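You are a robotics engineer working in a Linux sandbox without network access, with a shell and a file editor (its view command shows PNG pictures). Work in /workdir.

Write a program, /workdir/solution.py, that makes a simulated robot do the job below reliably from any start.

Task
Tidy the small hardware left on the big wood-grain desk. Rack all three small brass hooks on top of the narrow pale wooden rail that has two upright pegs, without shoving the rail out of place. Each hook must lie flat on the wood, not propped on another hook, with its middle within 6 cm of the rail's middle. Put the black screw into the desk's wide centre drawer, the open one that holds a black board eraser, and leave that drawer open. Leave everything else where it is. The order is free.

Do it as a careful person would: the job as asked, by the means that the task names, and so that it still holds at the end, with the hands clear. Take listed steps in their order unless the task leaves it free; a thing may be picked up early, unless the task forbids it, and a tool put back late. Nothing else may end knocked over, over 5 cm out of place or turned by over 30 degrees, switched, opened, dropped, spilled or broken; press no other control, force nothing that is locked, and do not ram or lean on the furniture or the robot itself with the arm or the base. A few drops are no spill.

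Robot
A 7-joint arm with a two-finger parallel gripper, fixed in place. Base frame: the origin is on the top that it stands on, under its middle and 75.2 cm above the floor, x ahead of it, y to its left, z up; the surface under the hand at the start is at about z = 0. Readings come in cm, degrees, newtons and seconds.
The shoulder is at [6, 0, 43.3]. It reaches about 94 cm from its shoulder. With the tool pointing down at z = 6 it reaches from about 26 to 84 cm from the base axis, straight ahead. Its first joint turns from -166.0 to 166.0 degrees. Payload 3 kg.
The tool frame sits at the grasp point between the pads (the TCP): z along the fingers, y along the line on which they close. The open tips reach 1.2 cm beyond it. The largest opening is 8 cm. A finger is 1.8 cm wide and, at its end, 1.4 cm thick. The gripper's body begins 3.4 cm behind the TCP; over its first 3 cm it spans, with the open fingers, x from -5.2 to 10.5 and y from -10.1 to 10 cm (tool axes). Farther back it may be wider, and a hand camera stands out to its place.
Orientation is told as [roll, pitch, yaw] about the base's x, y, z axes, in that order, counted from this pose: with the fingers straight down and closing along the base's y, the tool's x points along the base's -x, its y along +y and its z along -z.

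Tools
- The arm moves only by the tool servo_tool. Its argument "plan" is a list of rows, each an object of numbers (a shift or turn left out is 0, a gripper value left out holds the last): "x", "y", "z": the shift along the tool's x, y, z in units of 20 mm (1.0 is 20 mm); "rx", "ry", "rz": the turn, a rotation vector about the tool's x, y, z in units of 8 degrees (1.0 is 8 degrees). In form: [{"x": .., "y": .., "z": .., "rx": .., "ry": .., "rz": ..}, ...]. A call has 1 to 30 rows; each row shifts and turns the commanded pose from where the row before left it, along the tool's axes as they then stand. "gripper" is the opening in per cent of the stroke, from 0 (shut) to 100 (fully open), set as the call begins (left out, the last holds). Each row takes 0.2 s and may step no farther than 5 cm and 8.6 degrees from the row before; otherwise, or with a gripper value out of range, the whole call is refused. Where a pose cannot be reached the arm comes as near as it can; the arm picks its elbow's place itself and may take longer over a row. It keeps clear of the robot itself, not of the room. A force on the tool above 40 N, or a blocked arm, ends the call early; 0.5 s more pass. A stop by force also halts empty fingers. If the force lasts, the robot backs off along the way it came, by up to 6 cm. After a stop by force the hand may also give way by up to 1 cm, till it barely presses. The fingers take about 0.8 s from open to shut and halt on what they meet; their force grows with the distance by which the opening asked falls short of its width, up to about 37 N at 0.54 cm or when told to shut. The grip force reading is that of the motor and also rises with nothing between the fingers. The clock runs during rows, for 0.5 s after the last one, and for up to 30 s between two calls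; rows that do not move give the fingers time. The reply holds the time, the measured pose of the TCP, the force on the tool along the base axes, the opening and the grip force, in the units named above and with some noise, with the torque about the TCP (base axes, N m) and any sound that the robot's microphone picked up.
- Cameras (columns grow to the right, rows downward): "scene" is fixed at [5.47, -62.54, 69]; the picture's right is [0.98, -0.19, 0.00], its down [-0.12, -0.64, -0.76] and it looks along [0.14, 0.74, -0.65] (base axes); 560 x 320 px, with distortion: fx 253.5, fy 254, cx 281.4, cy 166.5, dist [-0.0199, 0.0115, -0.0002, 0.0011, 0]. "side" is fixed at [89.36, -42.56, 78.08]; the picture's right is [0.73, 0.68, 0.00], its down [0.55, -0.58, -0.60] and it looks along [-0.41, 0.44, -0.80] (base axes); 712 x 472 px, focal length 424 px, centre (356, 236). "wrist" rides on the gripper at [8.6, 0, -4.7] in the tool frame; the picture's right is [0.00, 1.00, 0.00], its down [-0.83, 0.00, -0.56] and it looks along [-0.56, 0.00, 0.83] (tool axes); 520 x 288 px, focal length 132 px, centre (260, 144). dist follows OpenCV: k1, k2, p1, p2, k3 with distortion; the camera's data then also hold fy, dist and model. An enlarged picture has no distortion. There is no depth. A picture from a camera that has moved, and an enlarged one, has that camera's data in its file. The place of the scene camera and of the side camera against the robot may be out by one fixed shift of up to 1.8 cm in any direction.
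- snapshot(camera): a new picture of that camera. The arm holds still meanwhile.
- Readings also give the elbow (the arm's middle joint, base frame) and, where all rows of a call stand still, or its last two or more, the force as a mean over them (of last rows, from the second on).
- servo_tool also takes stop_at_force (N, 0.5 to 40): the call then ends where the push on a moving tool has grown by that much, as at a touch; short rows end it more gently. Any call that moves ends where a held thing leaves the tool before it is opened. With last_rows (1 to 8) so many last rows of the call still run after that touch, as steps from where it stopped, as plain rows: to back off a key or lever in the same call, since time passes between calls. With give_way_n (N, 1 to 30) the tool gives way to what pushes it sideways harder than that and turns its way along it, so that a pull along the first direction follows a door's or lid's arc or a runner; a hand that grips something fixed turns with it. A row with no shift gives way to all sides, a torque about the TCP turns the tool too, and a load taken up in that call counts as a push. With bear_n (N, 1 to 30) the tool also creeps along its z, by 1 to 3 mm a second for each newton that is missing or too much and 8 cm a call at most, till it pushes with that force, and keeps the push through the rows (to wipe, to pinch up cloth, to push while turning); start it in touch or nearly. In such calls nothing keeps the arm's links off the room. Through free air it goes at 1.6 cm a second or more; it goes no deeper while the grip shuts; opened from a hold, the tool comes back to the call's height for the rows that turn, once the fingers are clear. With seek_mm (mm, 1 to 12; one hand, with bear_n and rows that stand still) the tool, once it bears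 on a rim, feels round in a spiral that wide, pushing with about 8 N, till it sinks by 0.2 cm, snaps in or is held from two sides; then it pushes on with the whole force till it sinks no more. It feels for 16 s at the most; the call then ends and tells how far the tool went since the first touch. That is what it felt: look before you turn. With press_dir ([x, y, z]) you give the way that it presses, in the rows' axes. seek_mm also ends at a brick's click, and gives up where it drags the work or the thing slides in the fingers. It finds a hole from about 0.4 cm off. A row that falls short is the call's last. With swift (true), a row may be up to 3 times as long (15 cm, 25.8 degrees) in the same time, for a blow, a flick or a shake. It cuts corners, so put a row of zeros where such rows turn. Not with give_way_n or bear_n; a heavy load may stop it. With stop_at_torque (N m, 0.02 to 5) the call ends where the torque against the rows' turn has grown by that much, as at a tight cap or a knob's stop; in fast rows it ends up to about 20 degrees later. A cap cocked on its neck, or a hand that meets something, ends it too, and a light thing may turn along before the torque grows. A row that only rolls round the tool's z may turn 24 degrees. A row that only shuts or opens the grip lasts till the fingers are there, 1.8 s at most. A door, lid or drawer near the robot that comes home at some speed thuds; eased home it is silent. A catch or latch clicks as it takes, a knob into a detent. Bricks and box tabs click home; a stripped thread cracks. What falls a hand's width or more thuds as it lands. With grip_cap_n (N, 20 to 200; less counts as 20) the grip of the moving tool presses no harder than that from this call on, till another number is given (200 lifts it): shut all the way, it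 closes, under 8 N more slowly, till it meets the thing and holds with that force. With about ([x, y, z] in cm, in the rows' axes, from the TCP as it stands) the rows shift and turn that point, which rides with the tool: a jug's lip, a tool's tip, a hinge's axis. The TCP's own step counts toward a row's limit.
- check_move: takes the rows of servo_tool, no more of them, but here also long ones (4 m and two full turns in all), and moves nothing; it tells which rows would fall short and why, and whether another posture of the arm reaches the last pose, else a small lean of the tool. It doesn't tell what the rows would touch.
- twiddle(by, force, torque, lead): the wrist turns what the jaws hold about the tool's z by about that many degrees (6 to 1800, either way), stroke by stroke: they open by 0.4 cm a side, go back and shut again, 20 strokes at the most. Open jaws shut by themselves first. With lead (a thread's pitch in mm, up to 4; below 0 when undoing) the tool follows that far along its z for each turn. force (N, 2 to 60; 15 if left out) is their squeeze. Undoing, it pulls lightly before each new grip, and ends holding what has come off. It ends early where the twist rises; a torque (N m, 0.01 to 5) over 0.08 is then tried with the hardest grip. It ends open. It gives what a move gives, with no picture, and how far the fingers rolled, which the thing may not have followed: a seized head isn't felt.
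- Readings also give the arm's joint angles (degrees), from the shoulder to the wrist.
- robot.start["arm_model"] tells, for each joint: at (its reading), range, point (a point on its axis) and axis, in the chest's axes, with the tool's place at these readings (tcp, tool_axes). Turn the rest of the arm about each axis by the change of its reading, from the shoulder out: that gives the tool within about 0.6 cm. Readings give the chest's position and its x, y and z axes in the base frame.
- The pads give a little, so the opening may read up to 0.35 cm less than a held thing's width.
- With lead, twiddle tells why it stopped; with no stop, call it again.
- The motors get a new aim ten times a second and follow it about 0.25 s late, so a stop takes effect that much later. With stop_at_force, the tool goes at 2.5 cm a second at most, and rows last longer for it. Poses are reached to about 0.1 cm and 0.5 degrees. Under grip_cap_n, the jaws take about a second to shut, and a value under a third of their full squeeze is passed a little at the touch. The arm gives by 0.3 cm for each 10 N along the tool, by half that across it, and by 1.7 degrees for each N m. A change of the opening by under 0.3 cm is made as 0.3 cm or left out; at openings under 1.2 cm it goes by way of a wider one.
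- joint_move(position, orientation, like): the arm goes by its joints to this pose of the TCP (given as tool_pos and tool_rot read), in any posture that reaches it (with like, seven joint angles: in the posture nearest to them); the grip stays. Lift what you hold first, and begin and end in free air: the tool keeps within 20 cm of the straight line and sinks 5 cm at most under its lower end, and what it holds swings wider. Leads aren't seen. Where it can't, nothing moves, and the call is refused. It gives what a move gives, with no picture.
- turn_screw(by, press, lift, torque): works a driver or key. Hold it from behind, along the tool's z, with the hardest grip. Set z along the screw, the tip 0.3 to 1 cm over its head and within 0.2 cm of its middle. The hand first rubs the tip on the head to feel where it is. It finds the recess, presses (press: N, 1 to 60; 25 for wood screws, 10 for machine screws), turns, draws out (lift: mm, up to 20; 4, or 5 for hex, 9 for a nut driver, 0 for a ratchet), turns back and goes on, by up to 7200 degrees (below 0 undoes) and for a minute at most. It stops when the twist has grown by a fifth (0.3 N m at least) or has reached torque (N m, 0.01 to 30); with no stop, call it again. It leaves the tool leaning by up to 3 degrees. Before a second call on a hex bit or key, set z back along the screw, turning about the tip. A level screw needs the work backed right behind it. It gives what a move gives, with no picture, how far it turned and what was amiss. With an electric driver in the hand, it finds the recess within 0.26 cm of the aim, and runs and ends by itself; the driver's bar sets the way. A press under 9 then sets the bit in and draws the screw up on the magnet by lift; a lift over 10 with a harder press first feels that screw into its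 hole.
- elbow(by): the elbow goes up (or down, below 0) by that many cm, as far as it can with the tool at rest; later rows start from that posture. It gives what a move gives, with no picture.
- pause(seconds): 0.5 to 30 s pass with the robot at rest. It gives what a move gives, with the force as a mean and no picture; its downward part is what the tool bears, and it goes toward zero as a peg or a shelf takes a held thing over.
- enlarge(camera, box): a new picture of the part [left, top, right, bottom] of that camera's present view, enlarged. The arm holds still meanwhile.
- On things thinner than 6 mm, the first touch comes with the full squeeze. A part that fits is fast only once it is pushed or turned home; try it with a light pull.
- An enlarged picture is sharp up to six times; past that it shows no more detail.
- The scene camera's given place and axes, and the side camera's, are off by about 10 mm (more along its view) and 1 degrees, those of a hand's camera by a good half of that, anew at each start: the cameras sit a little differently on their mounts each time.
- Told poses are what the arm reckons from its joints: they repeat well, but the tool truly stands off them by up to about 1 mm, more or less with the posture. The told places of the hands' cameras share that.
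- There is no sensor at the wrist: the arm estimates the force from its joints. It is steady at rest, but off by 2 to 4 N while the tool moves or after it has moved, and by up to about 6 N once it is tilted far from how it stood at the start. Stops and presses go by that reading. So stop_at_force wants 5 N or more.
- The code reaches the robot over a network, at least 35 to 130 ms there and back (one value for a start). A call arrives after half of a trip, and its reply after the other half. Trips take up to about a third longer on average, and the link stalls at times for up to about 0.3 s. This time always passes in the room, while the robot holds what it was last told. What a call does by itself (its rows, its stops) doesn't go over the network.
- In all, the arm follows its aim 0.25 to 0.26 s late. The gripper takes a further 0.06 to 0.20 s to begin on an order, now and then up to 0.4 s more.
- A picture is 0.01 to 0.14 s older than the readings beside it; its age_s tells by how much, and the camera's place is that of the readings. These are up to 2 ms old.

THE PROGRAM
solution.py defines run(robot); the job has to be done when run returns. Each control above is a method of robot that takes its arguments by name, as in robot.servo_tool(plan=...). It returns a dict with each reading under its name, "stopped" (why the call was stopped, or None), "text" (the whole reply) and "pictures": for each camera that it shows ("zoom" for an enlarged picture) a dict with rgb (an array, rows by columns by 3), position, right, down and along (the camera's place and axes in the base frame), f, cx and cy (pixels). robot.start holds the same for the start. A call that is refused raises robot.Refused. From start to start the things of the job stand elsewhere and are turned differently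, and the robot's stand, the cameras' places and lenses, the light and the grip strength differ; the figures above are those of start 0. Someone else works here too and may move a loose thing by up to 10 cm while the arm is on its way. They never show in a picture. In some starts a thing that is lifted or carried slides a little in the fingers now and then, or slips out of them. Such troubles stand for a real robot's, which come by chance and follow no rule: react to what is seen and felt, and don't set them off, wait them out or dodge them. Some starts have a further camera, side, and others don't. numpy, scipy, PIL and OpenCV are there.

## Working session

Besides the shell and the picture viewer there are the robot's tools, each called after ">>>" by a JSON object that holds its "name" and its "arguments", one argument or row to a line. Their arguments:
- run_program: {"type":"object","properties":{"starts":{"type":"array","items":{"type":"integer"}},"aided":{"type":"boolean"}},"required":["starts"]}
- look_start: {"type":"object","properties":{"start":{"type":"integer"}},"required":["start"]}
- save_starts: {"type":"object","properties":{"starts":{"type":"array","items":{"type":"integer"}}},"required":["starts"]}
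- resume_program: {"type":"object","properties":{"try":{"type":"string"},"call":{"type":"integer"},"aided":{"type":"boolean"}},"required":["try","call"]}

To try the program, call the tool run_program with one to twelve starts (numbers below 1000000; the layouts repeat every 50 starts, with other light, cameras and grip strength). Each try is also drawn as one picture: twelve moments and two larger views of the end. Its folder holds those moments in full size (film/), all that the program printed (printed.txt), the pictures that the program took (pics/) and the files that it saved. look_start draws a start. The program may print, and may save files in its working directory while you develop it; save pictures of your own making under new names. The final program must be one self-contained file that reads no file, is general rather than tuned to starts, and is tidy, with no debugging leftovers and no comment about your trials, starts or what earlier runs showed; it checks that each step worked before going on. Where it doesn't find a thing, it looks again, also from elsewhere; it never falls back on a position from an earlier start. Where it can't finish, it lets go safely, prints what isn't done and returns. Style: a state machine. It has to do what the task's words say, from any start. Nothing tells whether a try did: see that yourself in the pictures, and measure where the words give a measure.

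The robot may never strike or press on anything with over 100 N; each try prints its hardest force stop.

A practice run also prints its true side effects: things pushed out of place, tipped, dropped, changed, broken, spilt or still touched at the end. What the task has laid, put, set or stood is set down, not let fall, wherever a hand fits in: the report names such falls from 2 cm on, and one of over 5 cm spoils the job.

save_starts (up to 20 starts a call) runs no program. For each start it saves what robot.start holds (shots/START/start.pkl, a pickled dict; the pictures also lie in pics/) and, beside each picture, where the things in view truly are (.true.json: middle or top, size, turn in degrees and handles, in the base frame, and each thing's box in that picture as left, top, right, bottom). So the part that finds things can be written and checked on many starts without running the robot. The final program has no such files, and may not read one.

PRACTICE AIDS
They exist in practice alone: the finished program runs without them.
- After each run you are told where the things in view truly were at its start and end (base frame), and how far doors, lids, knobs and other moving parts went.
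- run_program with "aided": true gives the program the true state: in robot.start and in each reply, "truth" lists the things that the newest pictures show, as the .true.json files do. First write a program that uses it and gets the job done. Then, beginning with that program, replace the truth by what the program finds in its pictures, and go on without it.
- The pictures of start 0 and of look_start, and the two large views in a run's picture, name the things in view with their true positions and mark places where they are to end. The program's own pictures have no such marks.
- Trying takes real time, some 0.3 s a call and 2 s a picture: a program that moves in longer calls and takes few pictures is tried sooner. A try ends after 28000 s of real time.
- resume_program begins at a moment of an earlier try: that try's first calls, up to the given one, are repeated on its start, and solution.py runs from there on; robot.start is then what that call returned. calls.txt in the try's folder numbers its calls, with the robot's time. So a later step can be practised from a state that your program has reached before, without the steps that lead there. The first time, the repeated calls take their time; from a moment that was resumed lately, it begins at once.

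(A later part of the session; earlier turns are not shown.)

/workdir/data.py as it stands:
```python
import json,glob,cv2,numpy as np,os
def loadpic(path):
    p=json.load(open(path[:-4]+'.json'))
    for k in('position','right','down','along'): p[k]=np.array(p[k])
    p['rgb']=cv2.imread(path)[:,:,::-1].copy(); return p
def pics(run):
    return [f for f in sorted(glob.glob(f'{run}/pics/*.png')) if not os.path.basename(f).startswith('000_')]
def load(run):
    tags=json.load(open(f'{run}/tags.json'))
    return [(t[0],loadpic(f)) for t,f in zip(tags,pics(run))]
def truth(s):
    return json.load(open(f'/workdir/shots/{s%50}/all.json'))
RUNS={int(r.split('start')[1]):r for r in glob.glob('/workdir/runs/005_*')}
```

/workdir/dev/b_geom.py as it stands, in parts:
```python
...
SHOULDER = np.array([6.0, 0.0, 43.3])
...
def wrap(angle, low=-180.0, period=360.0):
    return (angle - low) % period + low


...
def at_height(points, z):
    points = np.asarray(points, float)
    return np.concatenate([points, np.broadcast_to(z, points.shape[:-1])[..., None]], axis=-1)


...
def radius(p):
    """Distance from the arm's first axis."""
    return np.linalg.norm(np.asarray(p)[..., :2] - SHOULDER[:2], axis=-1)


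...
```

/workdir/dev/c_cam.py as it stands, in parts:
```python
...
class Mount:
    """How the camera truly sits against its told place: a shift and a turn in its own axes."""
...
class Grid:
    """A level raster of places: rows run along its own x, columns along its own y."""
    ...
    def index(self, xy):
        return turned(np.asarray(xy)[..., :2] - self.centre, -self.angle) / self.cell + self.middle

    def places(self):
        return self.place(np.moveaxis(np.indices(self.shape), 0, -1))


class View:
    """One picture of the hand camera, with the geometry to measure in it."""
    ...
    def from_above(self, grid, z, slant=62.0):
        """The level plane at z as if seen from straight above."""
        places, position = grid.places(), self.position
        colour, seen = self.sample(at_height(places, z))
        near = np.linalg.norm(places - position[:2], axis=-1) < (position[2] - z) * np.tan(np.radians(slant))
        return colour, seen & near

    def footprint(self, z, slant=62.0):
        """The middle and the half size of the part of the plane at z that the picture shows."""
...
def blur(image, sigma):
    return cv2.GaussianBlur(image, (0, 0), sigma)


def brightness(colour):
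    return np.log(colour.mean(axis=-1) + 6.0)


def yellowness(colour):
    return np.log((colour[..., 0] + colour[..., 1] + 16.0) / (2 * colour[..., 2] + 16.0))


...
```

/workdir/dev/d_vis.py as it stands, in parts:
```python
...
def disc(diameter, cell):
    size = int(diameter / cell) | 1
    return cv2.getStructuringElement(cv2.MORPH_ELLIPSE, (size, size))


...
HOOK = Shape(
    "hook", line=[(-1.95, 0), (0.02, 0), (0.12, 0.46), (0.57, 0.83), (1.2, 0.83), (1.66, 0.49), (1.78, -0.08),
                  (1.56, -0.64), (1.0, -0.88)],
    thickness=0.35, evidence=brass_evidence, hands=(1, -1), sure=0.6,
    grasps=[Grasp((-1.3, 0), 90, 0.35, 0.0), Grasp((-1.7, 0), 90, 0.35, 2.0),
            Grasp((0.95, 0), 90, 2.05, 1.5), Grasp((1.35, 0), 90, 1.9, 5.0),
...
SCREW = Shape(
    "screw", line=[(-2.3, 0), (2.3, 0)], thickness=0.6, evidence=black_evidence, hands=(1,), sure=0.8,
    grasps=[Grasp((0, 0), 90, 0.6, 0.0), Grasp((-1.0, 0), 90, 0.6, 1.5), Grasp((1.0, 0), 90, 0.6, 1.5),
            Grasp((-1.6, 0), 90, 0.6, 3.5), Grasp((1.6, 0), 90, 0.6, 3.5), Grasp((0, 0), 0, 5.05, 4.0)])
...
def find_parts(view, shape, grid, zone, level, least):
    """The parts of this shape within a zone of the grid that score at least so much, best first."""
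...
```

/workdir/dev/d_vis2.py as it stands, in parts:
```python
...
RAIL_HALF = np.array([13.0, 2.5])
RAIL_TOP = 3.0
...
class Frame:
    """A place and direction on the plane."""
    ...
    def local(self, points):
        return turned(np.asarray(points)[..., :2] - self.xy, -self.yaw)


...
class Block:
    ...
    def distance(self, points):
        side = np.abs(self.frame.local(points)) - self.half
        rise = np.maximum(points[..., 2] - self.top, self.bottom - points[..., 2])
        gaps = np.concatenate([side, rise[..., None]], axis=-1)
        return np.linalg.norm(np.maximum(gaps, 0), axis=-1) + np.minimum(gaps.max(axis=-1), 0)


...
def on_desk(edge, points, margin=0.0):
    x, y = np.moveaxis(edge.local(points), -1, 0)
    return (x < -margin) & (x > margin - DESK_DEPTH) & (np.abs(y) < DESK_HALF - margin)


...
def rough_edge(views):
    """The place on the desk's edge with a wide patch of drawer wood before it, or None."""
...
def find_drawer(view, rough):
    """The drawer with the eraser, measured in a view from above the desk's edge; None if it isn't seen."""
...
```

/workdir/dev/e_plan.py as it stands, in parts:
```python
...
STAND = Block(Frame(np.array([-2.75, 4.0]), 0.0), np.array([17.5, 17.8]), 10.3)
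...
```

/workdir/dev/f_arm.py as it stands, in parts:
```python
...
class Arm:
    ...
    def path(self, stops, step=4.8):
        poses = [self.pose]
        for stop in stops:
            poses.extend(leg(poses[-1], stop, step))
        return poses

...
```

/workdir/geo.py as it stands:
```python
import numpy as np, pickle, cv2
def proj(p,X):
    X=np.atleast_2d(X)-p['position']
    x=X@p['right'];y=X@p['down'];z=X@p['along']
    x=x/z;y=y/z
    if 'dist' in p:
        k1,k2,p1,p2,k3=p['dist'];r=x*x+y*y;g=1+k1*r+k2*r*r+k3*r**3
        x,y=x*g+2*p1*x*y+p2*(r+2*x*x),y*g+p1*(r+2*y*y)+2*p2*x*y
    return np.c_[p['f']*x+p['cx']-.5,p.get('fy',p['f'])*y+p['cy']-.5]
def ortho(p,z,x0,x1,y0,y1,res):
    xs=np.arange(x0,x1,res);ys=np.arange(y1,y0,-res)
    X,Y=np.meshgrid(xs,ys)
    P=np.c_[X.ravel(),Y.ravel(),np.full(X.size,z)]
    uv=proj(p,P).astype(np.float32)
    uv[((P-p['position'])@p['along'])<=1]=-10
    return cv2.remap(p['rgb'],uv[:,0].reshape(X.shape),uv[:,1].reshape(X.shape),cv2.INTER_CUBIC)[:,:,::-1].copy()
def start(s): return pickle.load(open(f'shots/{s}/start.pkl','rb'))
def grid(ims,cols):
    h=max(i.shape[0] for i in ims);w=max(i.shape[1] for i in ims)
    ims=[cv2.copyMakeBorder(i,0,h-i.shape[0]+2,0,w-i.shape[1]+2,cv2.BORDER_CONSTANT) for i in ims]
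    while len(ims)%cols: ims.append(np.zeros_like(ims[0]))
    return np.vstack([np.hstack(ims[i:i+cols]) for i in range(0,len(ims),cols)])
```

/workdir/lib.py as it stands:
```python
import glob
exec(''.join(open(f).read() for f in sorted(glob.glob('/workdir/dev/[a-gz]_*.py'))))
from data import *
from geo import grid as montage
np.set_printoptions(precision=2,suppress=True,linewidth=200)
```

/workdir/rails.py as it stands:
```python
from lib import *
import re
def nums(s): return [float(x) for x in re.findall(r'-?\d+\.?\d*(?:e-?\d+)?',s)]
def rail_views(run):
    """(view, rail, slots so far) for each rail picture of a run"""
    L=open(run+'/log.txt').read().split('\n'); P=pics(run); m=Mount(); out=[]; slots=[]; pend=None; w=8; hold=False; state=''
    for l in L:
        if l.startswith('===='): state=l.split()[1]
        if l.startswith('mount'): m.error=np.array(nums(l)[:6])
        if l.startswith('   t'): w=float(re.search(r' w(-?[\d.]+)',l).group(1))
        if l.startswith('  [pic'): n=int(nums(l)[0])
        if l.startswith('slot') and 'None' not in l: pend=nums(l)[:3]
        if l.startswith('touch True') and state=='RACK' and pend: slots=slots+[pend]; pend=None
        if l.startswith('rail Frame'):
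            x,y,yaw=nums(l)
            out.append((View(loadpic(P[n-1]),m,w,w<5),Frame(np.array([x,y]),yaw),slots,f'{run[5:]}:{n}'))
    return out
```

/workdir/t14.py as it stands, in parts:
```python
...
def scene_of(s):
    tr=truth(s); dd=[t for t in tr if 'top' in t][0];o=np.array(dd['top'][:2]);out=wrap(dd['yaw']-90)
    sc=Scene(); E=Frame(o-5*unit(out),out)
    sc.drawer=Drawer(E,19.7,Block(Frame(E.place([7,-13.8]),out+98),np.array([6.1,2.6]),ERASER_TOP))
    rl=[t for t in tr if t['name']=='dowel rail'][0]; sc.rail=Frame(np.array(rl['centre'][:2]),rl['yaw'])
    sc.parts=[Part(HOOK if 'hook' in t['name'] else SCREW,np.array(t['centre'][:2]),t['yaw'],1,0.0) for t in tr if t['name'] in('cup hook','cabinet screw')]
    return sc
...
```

View /workdir/view/a.png

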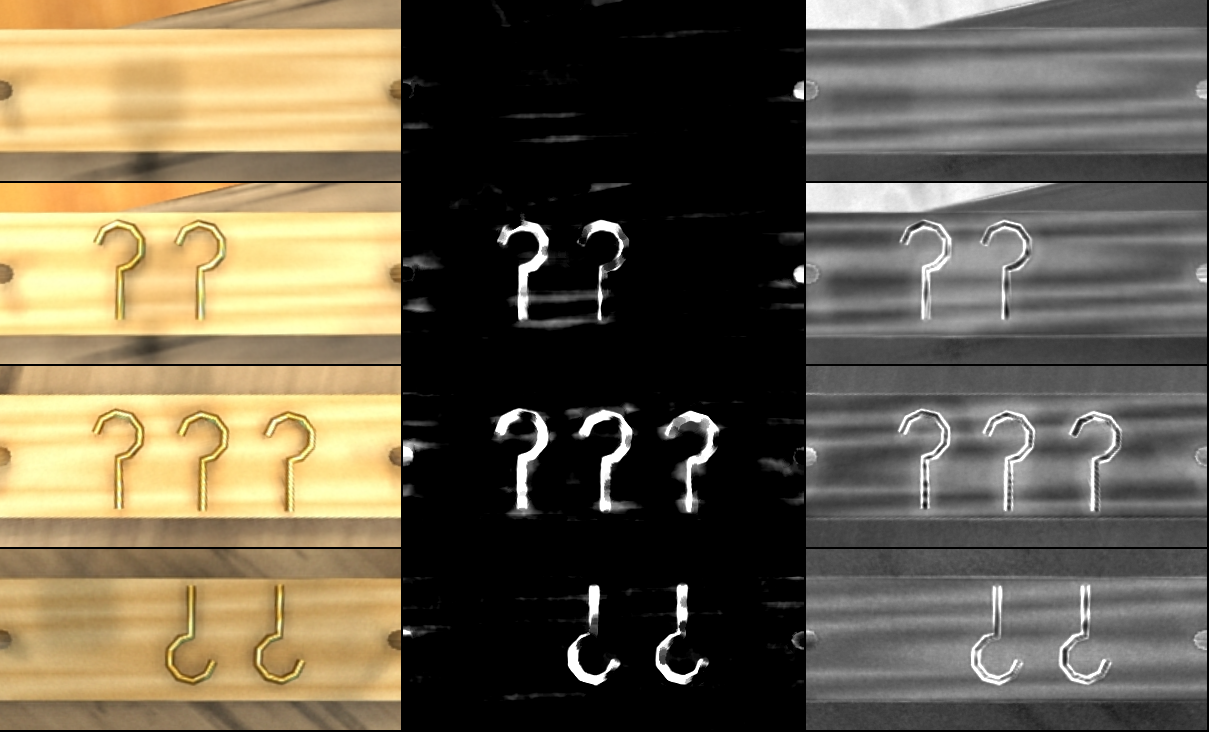

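```bash
cd /workdir; cat > u2.py <<'E'
from rails import *
import sys
def ev1(colour,cell):
    y=cv2.morphologyEx(yellowness(blur(colour, 0.04 / cell)), cv2.MORPH_CLOSE, disc(0.35, cell))
    ground=np.maximum(cv2.morphologyEx(y, cv2.MORPH_OPEN, disc(1.0, cell)), cv2.morphologyEx(y, cv2.MORPH_OPEN, np.ones((int(4.5/cell)|1,1),np.uint8)))
    return np.clip((y-ground - 0.03) / 0.17, 0, 1)
def mk(lo,span,k):
  def ev(colour,cell):
    c=blur(colour, 0.04 / cell)
    y=cv2.morphologyEx(yellowness(c)-k*brightness(c), cv2.MORPH_CLOSE, disc(0.35, cell))
    ground=np.maximum(cv2.morphologyEx(y, cv2.MORPH_OPEN, disc(1.0, cell)), cv2.morphologyEx(y, cv2.MORPH_OPEN, np.ones((int(4.5/cell)|1,1),np.uint8)))
    return np.clip((y-ground - lo) / span, 0, 1)
  ev.__name__=f'mk{lo,span,k}'; return ev
def md(lo,span):
  def ev(colour,cell):
    ground=cv2.medianBlur(colour.astype(np.uint8),int(1.1/cell)|1)
    d=np.abs(np.log((blur(colour,0.04/cell)+8)/(ground+8.0))).max(axis=-1).astype(np.float32)
    d=cv2.morphologyEx(d, cv2.MORPH_CLOSE, disc(0.35, cell))
    d=cv2.morphologyEx(d, cv2.MORPH_TOPHAT, np.ones((int(4.5/cell)|1,1),np.uint8))
    return np.clip((d-lo)/span,0,1)
  ev.__name__=f'md{lo,span}'; return ev
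V=[v for r in sorted(glob.glob('runs/0*_start*')) if os.path.exists(r+'/log.txt') and int(r[5:8])>=6 for v in rail_views(r)]
for ev in (mk(0.05,0.2,0.5),mk(0.08,0.25,1.0),mk(0.1,0.2,1.0),md(0.08,0.15),md(0.1,0.2)):
    HOOK.evidence=ev; T=[];F=[];E=[]
    for v,rail,slots,tag in V:
        g=Grid(rail.xy,RAIL_HALF+2,0.07,rail.yaw); zone=(np.abs(rail.local(g.places()))<RAIL_HALF+1.2).all(-1)
        ps=find_parts(v,HOOK,g,zone,RAIL_TOP,0.25); used=set()
        for s in slots:
            c=[p for p in ps if np.linalg.norm(rail.local(p.xy)-s[:2])<0.6 and abs(wrap(p.yaw-rail.yaw-s[2]))<20]
            T.append((round(float(c[0].score),2) if c else 0,tag)); used|=set(c)
        F+=[(round(float(p.score),2),tag) for p in ps if p not in used]
    print(ev.__name__,len(T),'true',sorted(T)[:4],np.median([t[0] for t in T]),'\n   false',sorted(F)[::-1][:4])
E
python u2.py
```

```text
mk(0.05, 0.2, 0.5) 44 true [(0.78, '006_start0:25'), (0.81, '006_start30:25'), (0.83, '006_start30:23'), (0.86, '006_start30:26')] 0.97 
   false [(0.44, '006_start0:25'), (0.44, '006_start0:21'), (0.43, '006_start17:34'), (0.41, '006_start1:30')]
mk(0.08, 0.25, 1.0) 44 true [(0.8, '006_start0:25'), (0.82, '006_start30:23'), (0.85, '006_start30:25'), (0.85, '006_start30:26')] 0.97 
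   false [(0.5, '006_start1:30'), (0.48, '006_start17:23'), (0.47, '006_start30:14'), (0.47, '006_start1:24')]
mk(0.1, 0.2, 1.0) 44 true [(0.83, '006_start0:25'), (0.83, '006_start30:23'), (0.86, '006_start30:26'), (0.87, '006_start30:25')] 0.975 
   false [(0.5, '006_start1:30'), (0.5, '006_start17:23'), (0.49, '006_start30:14'), (0.49, '006_start1:24')]
md(0.08, 0.15) 44 true [(0.9, '006_start0:25'), (0.91, '006_start0:25'), (0.94, '006_start0:31'), (0.96, '006_start0:28')] 0.98 
   false [(0.6, '006_start0:25'), (0.6, '006_start0:21'), (0.58, '006_start0:16'), (0.49, '006_start0:28')]
md(0.1, 0.2) 44 true [(0.84, '006_start0:25'), (0.86, '006_start0:25'), (0.91, '006_start30:23'), (0.92, '006_start30:20')] 0.96 
   false [(0.56, '006_start0:25'), (0.55, '006_start0:21'), (0.55, '006_start0:16'), (0.46, '006_start0:28')]
```

```bash
cd /workdir; python - <<'E'
from lib import *
print([t for t,p in load(RUNS[0])])
print(truth(0) if len(str(truth(0)))<1500 else str(truth(0))[:1500])
E
head -c 1500 t13.py; nproc; free -g
```

```text
['over', 'over', 'over', 'over', 'tile', 'tile', 'tile', 'tile', 'tile', 'tile', 'tile', 'tile', 'drawer', 'rail', 'rail', 'cup hook', 'cup hook', 'cup hook', 'cabinet screw']
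[{'name': 'cup hook', 'centre': [41.3, 1.8, 0.2], 'size': [4.1, 2.3, 0.6], 'yaw': 161.0, 'tilt': 0, 'foot_top_z': [-0.1, 0.5], 'box': [328, 205, 339, 218]}, {'name': 'dowel rail', 'centre': [55.7, 10.2, 1.5], 'size': [26.0, 5.0, 3.0], 'yaw': 103.0, 'tilt': 0, 'foot_top_z': [0.0, 3.0], 'box': [367, 176, 437, 268]}, {'name': 'cup hook', 'centre': [43.5, 9.3, 0.2], 'size': [4.1, 2.3, 0.6], 'yaw': 141.0, 'tilt': 0, 'foot_top_z': [-0.1, 0.5], 'box': [358, 193, 366, 205]}, {'name': 'cup hook', 'centre': [50.5, 41.6, 0.2], 'size': [4.1, 2.3, 0.6], 'yaw': 11.0, 'tilt': 0, 'foot_top_z': [-0.1, 0.5], 'box': [454, 143, 468, 150]}, {'name': 'cabinet screw', 'centre': [35.1, 12.6, 0.5], 'size': [5.0, 1.1, 0.9], 'yaw': -72.0, 'tilt': 0, 'foot_top_z': [0.0, 0.9], 'box': [341, 167, 352, 182]}, {'name': 'center drawer', 'top': [65.0, 0.0, -8.7], 'size': [56.0, 26.0], 'yaw': 90.0}, {'name': 'right rail dowel', 'centre': [53.9, 18.0, 3.6], 'moves': 'slides', 'axis': [0.0, 0.0, -1.0], 'now': 0.0, 'shut_open': [0.0, 1.2]}, {'name': 'left rail dowel', 'centre': [57.5, 2.4, 3.6], 'moves': 'slides', 'axis': [0.0, 0.0, -1.0], 'now': 0.0, 'shut_open': [0.0, 1.2], 'box': [387, 232, 391, 241]}, {'name': 'AAA battery', 'centre': [38.0, -8.9, 0.5], 'size': [4.4, 1.1, 1.0], 'yaw': 90.0, 'tilt': 0, 'foot_top_z': [0.0, 1.0], 'box': [283, 222, 299, 236]}, {'name': 'center drawer', 'centre': [62.7, 0.0, -8.2], 'handles': [[84.0, -17.3, -7.0], [84.0, 19.8, -7.0]], 'moves': 'slides', 'axis': [1.0, 0.0, 0.0], 'no
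from lib import *
for s in range(40):
    tr=truth(s); n=sum(t['name']=='cup hook' for t in tr)
    for t in tr:
        if t['name'] in('cup hook','cabinet screw'):
            c=np.array(t['centre'][:2]); r=radius(c)
            if r>78.5 or r<27:
                p=Part(HOOK if 'hook' in t['name'] else SCREW,c,t['yaw'],1,0)
                print(s,t['name'],c,'r %.1f rel yaw %.0f  wire r %.1f..%.1f'%(r,wrap(t['yaw']-azimuth(c)),radius(p.wire).min(),radius(p.wire).max()))
    if n<3: print(s,'only',n,'hooks listed')
2
               total        used        free      shared  buff/cache   available
Mem:               3           0           3           0           0           3
Swap:              0           0           0
```

```bash
cd /workdir; cat > u4.py <<'E'
from lib import *
import pickle
M=pickle.load(open('mounts.pkl','rb'))
def ev0(colour,cell):
    ridge = cv2.morphologyEx(yellowness(blur(colour, 0.06 / cell)), cv2.MORPH_TOPHAT, disc(1.0, cell))
    return np.clip((ridge - 0.03) / 0.17, 0, 1)
def ev1(colour,cell):
    y=cv2.morphologyEx(yellowness(blur(colour, 0.04 / cell)), cv2.MORPH_CLOSE, disc(0.35, cell))
    return np.clip((cv2.morphologyEx(y, cv2.MORPH_TOPHAT, disc(1.0, cell)) - 0.03) / 0.17, 0, 1)
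for ev in (ev0,ev1):
  HOOK.evidence=ev
  for kind in ('close','tile'):
    T=[];F=[];E=[]
    for s,run in sorted(RUNS.items()):
        m=Mount(); m.error=M[s]; tr=truth(s)
        hooks=[t for t in tr if t['name']=='cup hook']; rail=[t for t in tr if t['name']=='dowel rail'][0]
        RF=Frame(np.array(rail['centre'][:2]),rail['yaw'])
        best={}
        for tag,p in load(run):
            if (tag=='tile')!=(kind=='tile') or tag not in('tile','cup hook','cabinet screw'): continue
            v=View(p,m)
            c,h=v.footprint(0.0); g=Grid(c,h,0.14) if kind=='tile' else Grid(c,np.minimum(h,9),0.07)
            pl=g.places(); dr=[t for t in tr if t['name']=='center drawer' and 'axis' in t][0]
            ax=np.array(dr['axis'][:2]); e=np.array(dr['centre'][:2])-ax*2.7
            zone=((pl-e)@ax<-0.5)&((pl-e)@ax>-72)&(np.abs((pl-e)@np.array([-ax[1],ax[0]]))<80)&(radius(pl)<90)&~(np.abs(RF.local(pl))<RAIL_HALF+2).all(-1)&(STAND.distance(at_height(pl,0.))>0)
            for q in find_parts(v,HOOK,g,zone,0.0,0.3):
                d=[np.linalg.norm(q.xy-t['centre'][:2]) for t in hooks]; k=int(np.argmin(d))
                if d[k]<1.5:
                    if q.score>best.get(k,(0,))[0]: best[k]=(round(float(q.score),2),s,round(d[k],2),round(wrap(q.yaw-hooks[k]['yaw'],-90,180)))
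                else: F.append((round(float(q.score),2),s))
        T+=list(best.values())
    print(ev.__name__,kind,len(T),'true',[t[:2] for t in sorted(T)[:6]],'med',np.median([t[0] for t in T]),'err',np.median([t[2] for t in T]),np.percentile([abs(t[3]) for t in T],[50,90]),'\n   false',sorted(F)[::-1][:6])
E
time python u4.py
```

```text
Traceback (most recent call last):
  File "/workdir/u4.py", line 23, in <module>
    pl=g.places(); dr=[t for t in tr if t['name']=='center drawer' and 'axis' in t][0]
                      ~~~~~~~~~~~~~~~~~~~~~~~~~~~~~~~~~~~~~~~~~~~~~~~~~~~~~~~~~~~~~^^^
IndexError: list index out of range

real	0m2.421s
user	0m2.490s
sys	0m0.095s
```

```bash
cd /workdir; python - <<'E'
import re
s=open('u4.py').read()
a=s.index("            pl=g.places(); dr=")
b=s.index("            for q in find_parts")
s=s[:a]+"""            pl=g.places()
            zone=on_desk(edge,pl,0.5)&(radius(pl)<90)&~(np.abs(RF.local(pl))<RAIL_HALF+2).all(-1)&(STAND.distance(at_height(pl,0.))>0)
"""+s[b:]
s=s.replace("        best={}\n","""        best={}
        if s not in ED:
            vs=[(t,View(p,m)) for t,p in load(run)]; e=rough_edge([v for t,v in vs if t=='over']); d=find_drawer([v for t,v in vs if t=='drawer'][0],e); ED[s]=d.edge if d else e
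        edge=ED[s]
""").replace("def ev0","ED={}\ndef ev0")
open('u4.py','w').write(s)
E
time python u4.py
```

```text
ev0 close 35 true [(0.75, 17), (0.83, 14), (0.94, 17), (0.95, 10), (0.95, 33), (0.96, 5)] med 1.0 err 0.17 [0. 1.] 
   false [(0.37, 2), (0.31, 1), (0.31, 0)]
ev0 tile 35 true [(0.61, 7), (0.68, 30), (0.71, 3), (0.71, 33), (0.75, 5), (0.76, 5)] med 0.87 err 0.17 [0.  1.6] 
   false [(0.93, 7), (0.93, 7), (0.75, 7), (0.44, 33), (0.44, 12), (0.44, 3)]
ev1 close 35 true [(0.96, 17), (0.98, 10), (0.99, 14), (0.99, 33), (1.0, 0), (1.0, 0)] med 1.0 err 0.17 [0. 1.] 
   false [(0.31, 1), (0.31, 0)]
ev1 tile 35 true [(0.79, 30), (0.8, 5), (0.81, 7), (0.81, 33), (0.82, 3), (0.84, 5)] med 0.95 err 0.17 [0. 1.] 
   false [(0.98, 7), (0.98, 7), (0.84, 7), (0.45, 33), (0.43, 12), (0.4, 3)]
real	3m53.444s
user	3m48.649s
sys	0m1.810s
```

```bash
cd /workdir; grep -n "^rail F\|====\|SLIP" runs/006_start1/log.txt | cut -c1-90 | tr '\n' '|' | sed 's/==== //g; s/Frame(xy=//g; s/clock //g'; echo; sed -n 96,122p runs/006_start1/log.txt | cut -c1-190; echo; grep -n "^parts\|^found.*\[(\|====" runs/006_start0/log.txt | cut -c1-330 | head -24
```

```text
1:FIND_DRAWER 0|21:SURVEY 19|76:rail ([23.52, 23.25]), yaw=(100.18216538286816))|82:CHOOSE 59|83:LOCATE 59|96:PICK 72|108:STOW 83|118:SLIPPED [ 43.05  52.47   8.38 119.57   3.83  -1.28]|119:SEARCH 86|129:CHOOSE 90|130:LOCATE 90|140:PICK 94|152:STOW 106|169:CHECK_DRAWER 125|176:CHOOSE 126|177:LOCATE 126|188:PICK 130|200:RACK 143|206:rail ([23.5 , 23.23]), yaw=(100.1940487005488))|225:CHECK_RAIL 161|234:rail ([23.56, 23.19]), yaw=(100.19726611519647))|240:CHOOSE 168|241:LOCATE 168|251:PICK 171|263:RACK 184|269:rail ([23.55, 23.16]), yaw=(100.19650036692045))|288:CHECK_RAIL 202|297:rail ([23.56, 23.19]), yaw=(100.20040355417513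))|303:CHOOSE 208|304:LOCATE 208|317:PICK 216|329:RACK 228|335:rail ([23.54, 23.22]), yaw=(100.20606870448884))|354:CHECK_RAIL 249|363:rail ([23.52, 23.33]), yaw=(100.26479745413788))|369:CHOOSE 256|370:CHECK_DRAWER 256|380:CHOOSE 263|
==== PICK clock 72
go [26.99 63.05  8.74 90.    0.    0.  ]
   t72.8 [27.06 63.09  8.72 90.3   0.2   0.3 ] w2.41 F [ 2.  -2.1 -1.5] q [ 70  51   1  96  -2  33 -17] {'gripper': 30.0}  
   t76.1 [26.92 63.03  2.04 90.3   0.   -0.1 ] w2.41 F [ 2.  -1.  -2.4] q [ 70  60   2  90  -3  30 -17] {'stop_at_force': 10}  
go [26.99 63.05  1.95 90.    0.    0.  ]
   t77.0 [26.93 63.04  1.9  89.8  -0.   -0.1 ] w2.41 F [ 1.6  0.3 -1.2] q [ 70  60   1  90  -2  30 -17]   
   t78.9 [27.08 63.02  1.27 89.8  -0.4   0.1 ] w2.41 F [-0.2 -2.  -1. ] q [ 70  61   2  90  -2  29 -17] {'stop_at_force': 5} stopped in row 7: the force on the tool changed by as much as was
touch True [ 0.09 -0.03  0.02] early 0.00
   t80.1 [27.08 63.01  1.26 89.8  -0.4   0.1 ] w0.81 F [ 0.3 -1.7 -1.5] q [ 70  61   2  90  -2  29 -17] {'gripper': 0}  
   t81.0 [27.08 63.01  1.26 89.8  -0.4   0.1 ] w0.81 F [ 0.1 -1.5 -1.6] q [ 70  61   2  90  -2  29 -17]   
go [27.08 63.01  8.41 89.8  -0.4   0.1 ]
   t82.6 [27.03 63.1   8.4  89.8  -0.4   0.1 ] w0.81 F [ 0.9 -0.8 -2.6] q [ 69  51   2  96  -3  33 -17]   
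==== STOW clock 83
ranked cost 1.1 = 1.1 + 0.0
check [ 64.5   38.28  -7.31 160.09   9.4   -3.41] d 66.7 spin 127 every row is in reach
stow (([9.5, 3. ]), -10, ([ 64.5 ,  38.28,  -7.31, 160.09,   9.4 ,  -3.41]))
go [ 64.5   38.28   8.41 160.09   9.4   -3.41]
   t85.8 [ 43.05  52.47   8.38 119.57   3.83  -1.28] w0.00 F [ 0.7 -1.5 -1.2] q [ 51  48   4 102 -15  29 -53]  stopped in row 7: the held thing left the tool; the commanded pose is now the m
   TEXT ition: [-0.0, -0.01, 43.3]
chest axes: [[1.0, -0.0001, 0.0], [0.0001, 1.0, 0.0], [0.0, 0.0, 1.0]]
heard: thud
stopped in row 7: the held thing left the tool; the commanded pose is now the measured one
SLIPPED [ 43.05  52.47   8.38 119.57   3.83  -1.28]
==== SEARCH clock 86
   t87.3 [ 43.07  52.46   8.36 119.57   3.83  -1.28] w7.99 F [ 0.9 -0.6 -1.3] q [ 51  48   4 102 -15  29 -53] {'gripper': 100.0}  
ranked cost 1.6 = 1.6 + 0.0
go [ 47.14  58.26  26.    54.77  -8.65 -12.25]

1:==== FIND_DRAWER clock 0
21:==== SURVEY clock 19
78:parts [('screw', ([35.09, 12.69]), 108, 0.0, 1.0), ('screw', ([38.32, 82.63]), 0, 0.0, 0.98), ('hook', ([50.62, 41.46]), 11, 0.0, 0.86), ('hook', ([41.41,  1.71]), 160, 0.0, 0.82), ('hook', ([43.65,  9.31]), 141, 0.0, 0.8), ('screw', ([37.72, -9.81]), 90, 0.0, 0.66)]
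79:==== CHOOSE clock 64
80:==== LOCATE clock 64
89:found screw 0.0 [(([35.1 , 12.79]), 108, 1, 1.0)]
93:==== PICK clock 79
105:==== STOW clock 92
122:==== CHECK_DRAWER clock 111
129:found screw -8.7 [(([69.86,  6.28]), -2, 1, 1.0)]
130:==== CHOOSE clock 113
131:==== LOCATE clock 113
136:found hook 0.0 [(([43.66,  9.25]), 141, 1, 1.0)]
141:==== PICK clock 116
153:==== RACK clock 128
178:==== CHECK_RAIL clock 146
187:found hook 3.0 [(([56.68,  7.01]), 373, 1, 0.89)]
190:==== CHOOSE clock 147
191:==== LOCATE clock 147
196:found hook 0.0 [(([41.5 ,  1.77]), 161, 1, 0.99)]
201:==== PICK clock 150
213:==== RACK clock 162
222:found hook 3.0 [(([56.69,  7.01]), 373, 1, 0.88)]
238:==== CHECK_RAIL clock 180
```

```bash
cd /workdir; cat > u5.py <<'E'
from rails import *
import sys
run=sys.argv[1]; xy=np.array([float(sys.argv[2]),float(sys.argv[3])]); z=float(sys.argv[4]) if len(sys.argv)>4 else 0
m=Mount(); m.error=np.array(nums([l for l in open(run+'/log.txt') if l.startswith('mount')][0])[:6])
ims=[]
for n,f in enumerate(pics(run),1):
    v=View(loadpic(f),m); g=Grid(xy,12,0.08); c,s=v.from_above(g,z)
    if s[150,150]:
        c=(c*s[...,None]).astype(np.uint8).copy(); cv2.putText(c,str(n),(3,15),0,0.5,(255,0,0)); ims.append(c)
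cv2.imwrite('view/a.png',montage(ims[:12],4)[:,:,::-1])
E
python u5.py runs/006_start0 38.3 82.6; grep -h "^parts" runs/006_start{1,30}/log.txt; sed -n '255,330p' runs/006_start0/log.txt | grep "====\|found.*(" 
```

```text
parts [('screw', ([26.99, 62.91]), 90, 0.0, 1.0), ('hook', ([38.32, 60.33]), 185, 0.0, 0.98), ('hook', ([44.02, 42.24]), 265, 0.0, 0.98), ('hook', ([50.24, 12.68]), 337, 0.0, 0.96), ('screw', ([ 54.64, -33.79]), 89, 0.0, 0.75), ('screw', ([44.81, 13.08]), 90, 0.0, 0.66), ('hook', ([31.97, 38.11]), 116, 0.0, 0.44)]
parts [('screw', ([ 48.7 , -18.24]), 42, 0.0, 1.0), ('hook', ([49.96,  0.77]), 283, 0.0, 0.8), ('hook', ([63.8,  4.5]), 301, 0.0, 0.75), ('hook', ([ 91.06, -11.58]), 165, 0.0, 0.71)]
==== SEARCH clock 188
found hook 3.0 [(([55.99, 10.11]), 373, 1, 0.9), (([56.71,  6.99]), 374, 1, 0.89)]
found hook 3.0 [(([56.8,  6.9]), 13, 1, 0.68), (([55.99, 10.01]), 15, 1, 0.58)]
found hook -8.7 [(([69.22,  5.92]), 194, -1, 0.51)]
found screw -8.7 [(([69.81,  6.27]), -1, 1, 1.0)]
==== CHOOSE clock 194
==== LOCATE clock 194
found hook 0.0 [(([50.56, 41.47]), 11, 1, 1.0)]
==== PICK clock 203
==== RACK clock 216
found hook 3.0 [(([55.98, 10.12]), 373, 1, 0.92), (([56.69,  6.99]), 373, 1, 0.89)]
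```

View /workdir/view/a.png

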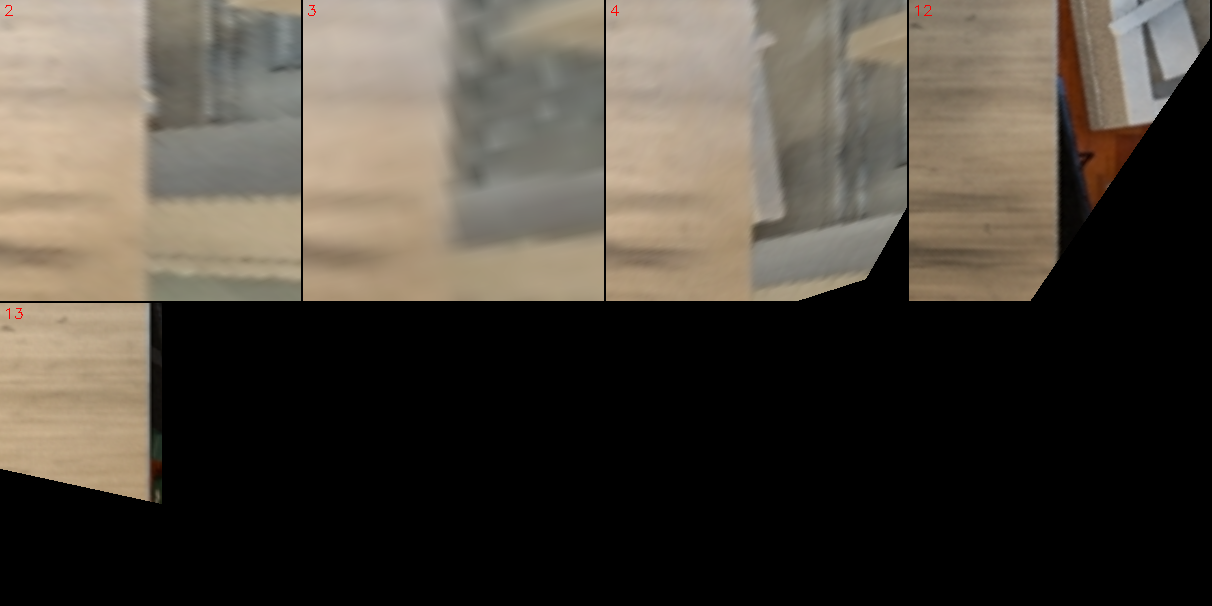

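```bash
cd /workdir; python - <<'E'
from lib import *
from collections import Counter
c=Counter(); sz={}
for s in range(40):
    for t in truth(s): c[t['name']]+=1; sz[t['name']]=t.get('size')
print(c,sz)
E
sed -n '238,262p' runs/006_start0/log.txt | cut -c1-170; cat dev/a_head.py
```

```text
Counter({'cup hook': 119, 'center drawer': 56, 'dowel rail': 40, 'cabinet screw': 40, 'right rail dowel': 31, 'left rail dowel': 27, 'AAA battery': 18, 'board eraser': 13, 'right top drawer': 1}) {'cup hook': [4.1, 2.3, 0.6], 'dowel rail': [26.0, 5.0, 3.0], 'cabinet screw': [5.0, 1.1, 0.9], 'center drawer': [56.0, 26.0], 'right rail dowel': None, 'left rail dowel': None, 'AAA battery': [4.4, 1.1, 1.0], 'board eraser': [12.2, 5.2, 3.0], 'right top drawer': None}
==== CHECK_RAIL clock 180
ranked cost 2.4 = 2.4 + 0.0
go [ 48.84   8.76   8.55 191.55  14.7    3.  ]
   t181.0 [  48.83    8.69    8.54 -168.17   14.54    3.24] w8.00 F [ 0.7  0.8 -0.2] q [  26   36  -22  147  -40  -21 -142]   
  [pic 25]
steps [0.87 0.96 0.9  0.82]
rail Frame(xy=([55.78, 10.15]), yaw=(102.7730219381273))
found hook 0.0 []
found screw 0.0 []
found hook 3.0 [(([60.18, -0.96]), 216, 1, 0.61)]
found screw 3.0 []
on rail [(([-11.81,  -1.84]), 113, np.False_)]
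==== CHOOSE clock 181
==== LOCATE clock 181
ranked cost 1.3 = 1.0 + 0.2
go [  48.83    8.69   18.   -168.17   14.54    3.24]
   t183.4 [  48.83    8.69   18.   -168.19   14.86    3.21] w8.00 F [ 0.3  0.2 -1.3] q [   4   14   -2  154  -42   -4 -146]   
   t186.9 [61.23 -0.21 17.98 36.21 -8.01 -5.99] w8.00 F [ 0.7  0.7 -1.4] q [  5  27  -4 120  -6  41 -30] {'joint_move': ([ -0.,  27.,   0., 120.,   0.,  41., -36.])}  
go [ 61.23  -0.19  11.89 396.21  -8.07  -5.91]
   t188.1 [61.21 -0.18 11.85 36.3  -8.06 -5.92] w8.00 F [ 0.5  1.4 -1.2] q [  5  35  -4 118  -6  35 -30]   
  [pic 26]
found hook 0.0 []
found screw 0.0 []
found hook 3.0 []
found screw 3.0 []
"""Rack three brass hooks on the peg rail and put the black screw into the open drawer.

Lengths are in cm and angles in degrees, in the base frame; the desk top is z = 0.
A tool pose is the vector [x, y, z, yaw, lean_x, lean_y]: the hand camera looks toward yaw,
and the fingers lean from straight down toward (lean_x, lean_y).
"""
import functools
import heapq
import itertools
from collections import Counter
from dataclasses import dataclass, replace
from enum import Enum, auto

import cv2
import numpy as np
from scipy import ndimage, optimize
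from scipy.spatial.transform import Rotation
```

```bash
cd /workdir; sed -n 1,40p t14.py
```

```text
from lib import *
from lib import _LOG
import time,sys
def scene_of(s):
    tr=truth(s); dd=[t for t in tr if 'top' in t][0];o=np.array(dd['top'][:2]);out=wrap(dd['yaw']-90)
    sc=Scene(); E=Frame(o-5*unit(out),out)
    sc.drawer=Drawer(E,19.7,Block(Frame(E.place([7,-13.8]),out+98),np.array([6.1,2.6]),ERASER_TOP))
    rl=[t for t in tr if t['name']=='dowel rail'][0]; sc.rail=Frame(np.array(rl['centre'][:2]),rl['yaw'])
    sc.parts=[Part(HOOK if 'hook' in t['name'] else SCREW,np.array(t['centre'][:2]),t['yaw'],1,0.0) for t in tr if t['name'] in('cup hook','cabinet screw')]
    return sc
def cost(): return _LOG[-1].split()[2]
if __name__=='__main__':
  for s in range(40):
    sc=scene_of(s); txt=f'{s:2d} '; t0=time.time()
    for p in sorted(sc.parts,key=lambda p:p.shape is HOOK):
        h=next(ways_to_pick(p,sc.obstacles(0,p)),None)
        if h is None: txt+=f'| NO PICK r{radius(p.xy):.0f}'; continue
        txt+=f'| {p.shape.name[0]} r{radius(p.xy):.0f} g{p.shape.grasps.index(h.grasp)} p{h.pitch} c{cost()}'
        sc.parts.remove(p)
        if p.shape is HOOK:
            q=next(ways_to_rack(h,sc.rail,sc.on_rail(),sc.obstacles(RAIL_TOP)),None)
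            if q: l=sc.rail.local(q.part.xy); txt+=f' >{l[0]:.1f},{l[1]:.0f},{wrap(q.part.yaw-sc.rail.yaw):.0f} p{q.pitch} c{cost()} '
        else:
            q=next(ways_to_stow(h,sc.drawer,sc.obstacles(DRAWER_FLOOR)),None)
            if q: l=sc.drawer.edge.local(q.part.xy); txt+=f' >{l[0]:.0f},{l[1]:.0f} y{wrap(q.pose[3]-sc.drawer.edge.yaw):.0f} p{q.pitch} c{cost()} '
        if q is None: txt+=' NO PLACE'
        else: sc.parts.append(q.part)
    print(txt,'%.0fs'%(time.time()-t0),flush=True)
```

```bash
cd /workdir; python - <<'E'
from t14 import *
for s in range(40):
    sc=scene_of(s); E=sc.drawer.edge
    scr=[p for p in sc.parts if p.shape is SCREW][0]; l=E.local(scr.xy)
    cross=l[1]+(0-l[1])*(-l[0])/(10-l[0])
    print(s,'base',E.local(SHOULDER).round(),'screw',l.round(),'cross %.0f'%cross,'rail',E.local(sc.rail.xy).round(),'hooks xmax %.0f'%max(E.local(p.xy)[0] for p in sc.parts if p.shape is HOOK),end=' | ' if s%2==0 else '\n')
E
```

```text
0 base [-54.   0.] screw [-25.  13.] cross 4 rail [-4. 10.] hooks xmax -10 | 1 base [-49. -35.] screw [-28.  28.] cross 7 rail [-23.  -7.] hooks xmax -5
2 base [-26. -36.] screw [-29.  42.] cross 11 rail [-41.   5.] hooks xmax -3 | 3 base [-19.  46.] screw [-40.   3.] cross 1 rail [-33. -11.] hooks xmax -7
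4 base [-19.  51.] screw [-6. 22.] cross 14 rail [-31. -14.] hooks xmax -16 | 5 base [-54. -30.] screw [-29.  26.] cross 7 rail [-21.  -1.] hooks xmax -6
6 base [-15. -29.] screw [-33.  38.] cross 9 rail [-29.  20.] hooks xmax -4 | 7 base [-20.  49.] screw [-12.  19.] cross 9 rail [-50.   0.] hooks xmax -30
8 base [-19.  46.] screw [-36.   6.] cross 1 rail [-35. -15.] hooks xmax -5 | 9 base [-19.  56.] screw [-44.  16.] cross 3 rail [-61.   4.] hooks xmax -12
10 base [-49. -15.] screw [-12.  54.] cross 25 rail [-33.  13.] hooks xmax -17 | 11 base [-19.  51.] screw [-23.  15.] cross 5 rail [-59.  -5.] hooks xmax -16
12 base [-49. -55.] screw [-30.   4.] cross 1 rail [-30. -20.] hooks xmax -9 | 13 base [-54. -30.] screw [-28.  40.] cross 10 rail [-25.   6.] hooks xmax -6
14 base [-11.  51.] screw [-34.  31.] cross 7 rail [-27.   2.] hooks xmax -13 | 15 base [-60.  34.] screw [-16.  32.] cross 12 rail [-55.   2.] hooks xmax -16
16 base [-19.  51.] screw [-4.  5.] cross 3 rail [-47.  -3.] hooks xmax -4 | 17 base [-15.  49.] screw [-9. 29.] cross 15 rail [-20.  -3.] hooks xmax -2
18 base [-15.  49.] screw [-22.  26.] cross 8 rail [-4. 12.] hooks xmax -10 | 19 base [-20.  49.] screw [-29.   6.] cross 2 rail [-35. -11.] hooks xmax -8
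20 base [-19.  46.] screw [-21.  14.] cross 5 rail [-24.  -7.] hooks xmax -3 | 21 base [-19.  51.] screw [-56.   7.] cross 1 rail [-47.  -9.] hooks xmax -27
22 base [-15.  54.] screw [-34.  34.] cross 8 rail [-22.  20.] hooks xmax -10 | 23 base [-34. -40.] screw [-19.  41.] cross 14 rail [-34.  -1.] hooks xmax -2
24 base [-20.  54.] screw [-36.  37.] cross 8 rail [-37.   6.] hooks xmax -6 | 25 base [-15.  44.] screw [-5.  4.] cross 3 rail [-33. -15.] hooks xmax -15
26 base [-19.  51.] screw [-22.  -0.] cross -0 rail [-38.  -4.] hooks xmax -18 | 27 base [-19.  46.] screw [-40.  40.] cross 8 rail [-51. -19.] hooks xmax -13
28 base [-30.  64.] screw [-39.  27.] cross 6 rail [-30.  13.] hooks xmax -7 | 29 base [-19.  51.] screw [-24.  29.] cross 9 rail [-21.   1.] hooks xmax -2
30 base [-20.  44.] screw [-38.   1.] cross 0 rail [-32. -17.] hooks xmax -16 | 31 base [-45.  29.] screw [-4. 21.] cross 15 rail [-39. -17.] hooks xmax -13
32 base [-19.  51.] screw [-22. -15.] cross -5 rail [-50. -22.] hooks xmax -6 | 33 base [-56. -46.] screw [-19.  30.] cross 11 rail [-66.   3.] hooks xmax -30
34 base [-50.  54.] screw [-2. 25.] cross 21 rail [-24.   3.] hooks xmax -10 | 35 base [-19.  56.] screw [-35.  22.] cross 5 rail [-25.  -1.] hooks xmax -8
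36 base [-54. -20.] screw [-8. 31.] cross 17 rail [-45.  26.] hooks xmax -14 | 37 base [-19.  56.] screw [-6.  1.] cross 0 rail [-17.   0.] hooks xmax -3
38 base [-54.  20.] screw [-16.  56.] cross 22 rail [-32.  21.] hooks xmax -13 | 39 base [-24.  46.] screw [-13.  19.] cross 8 rail [-25.   1.] hooks xmax -4
```

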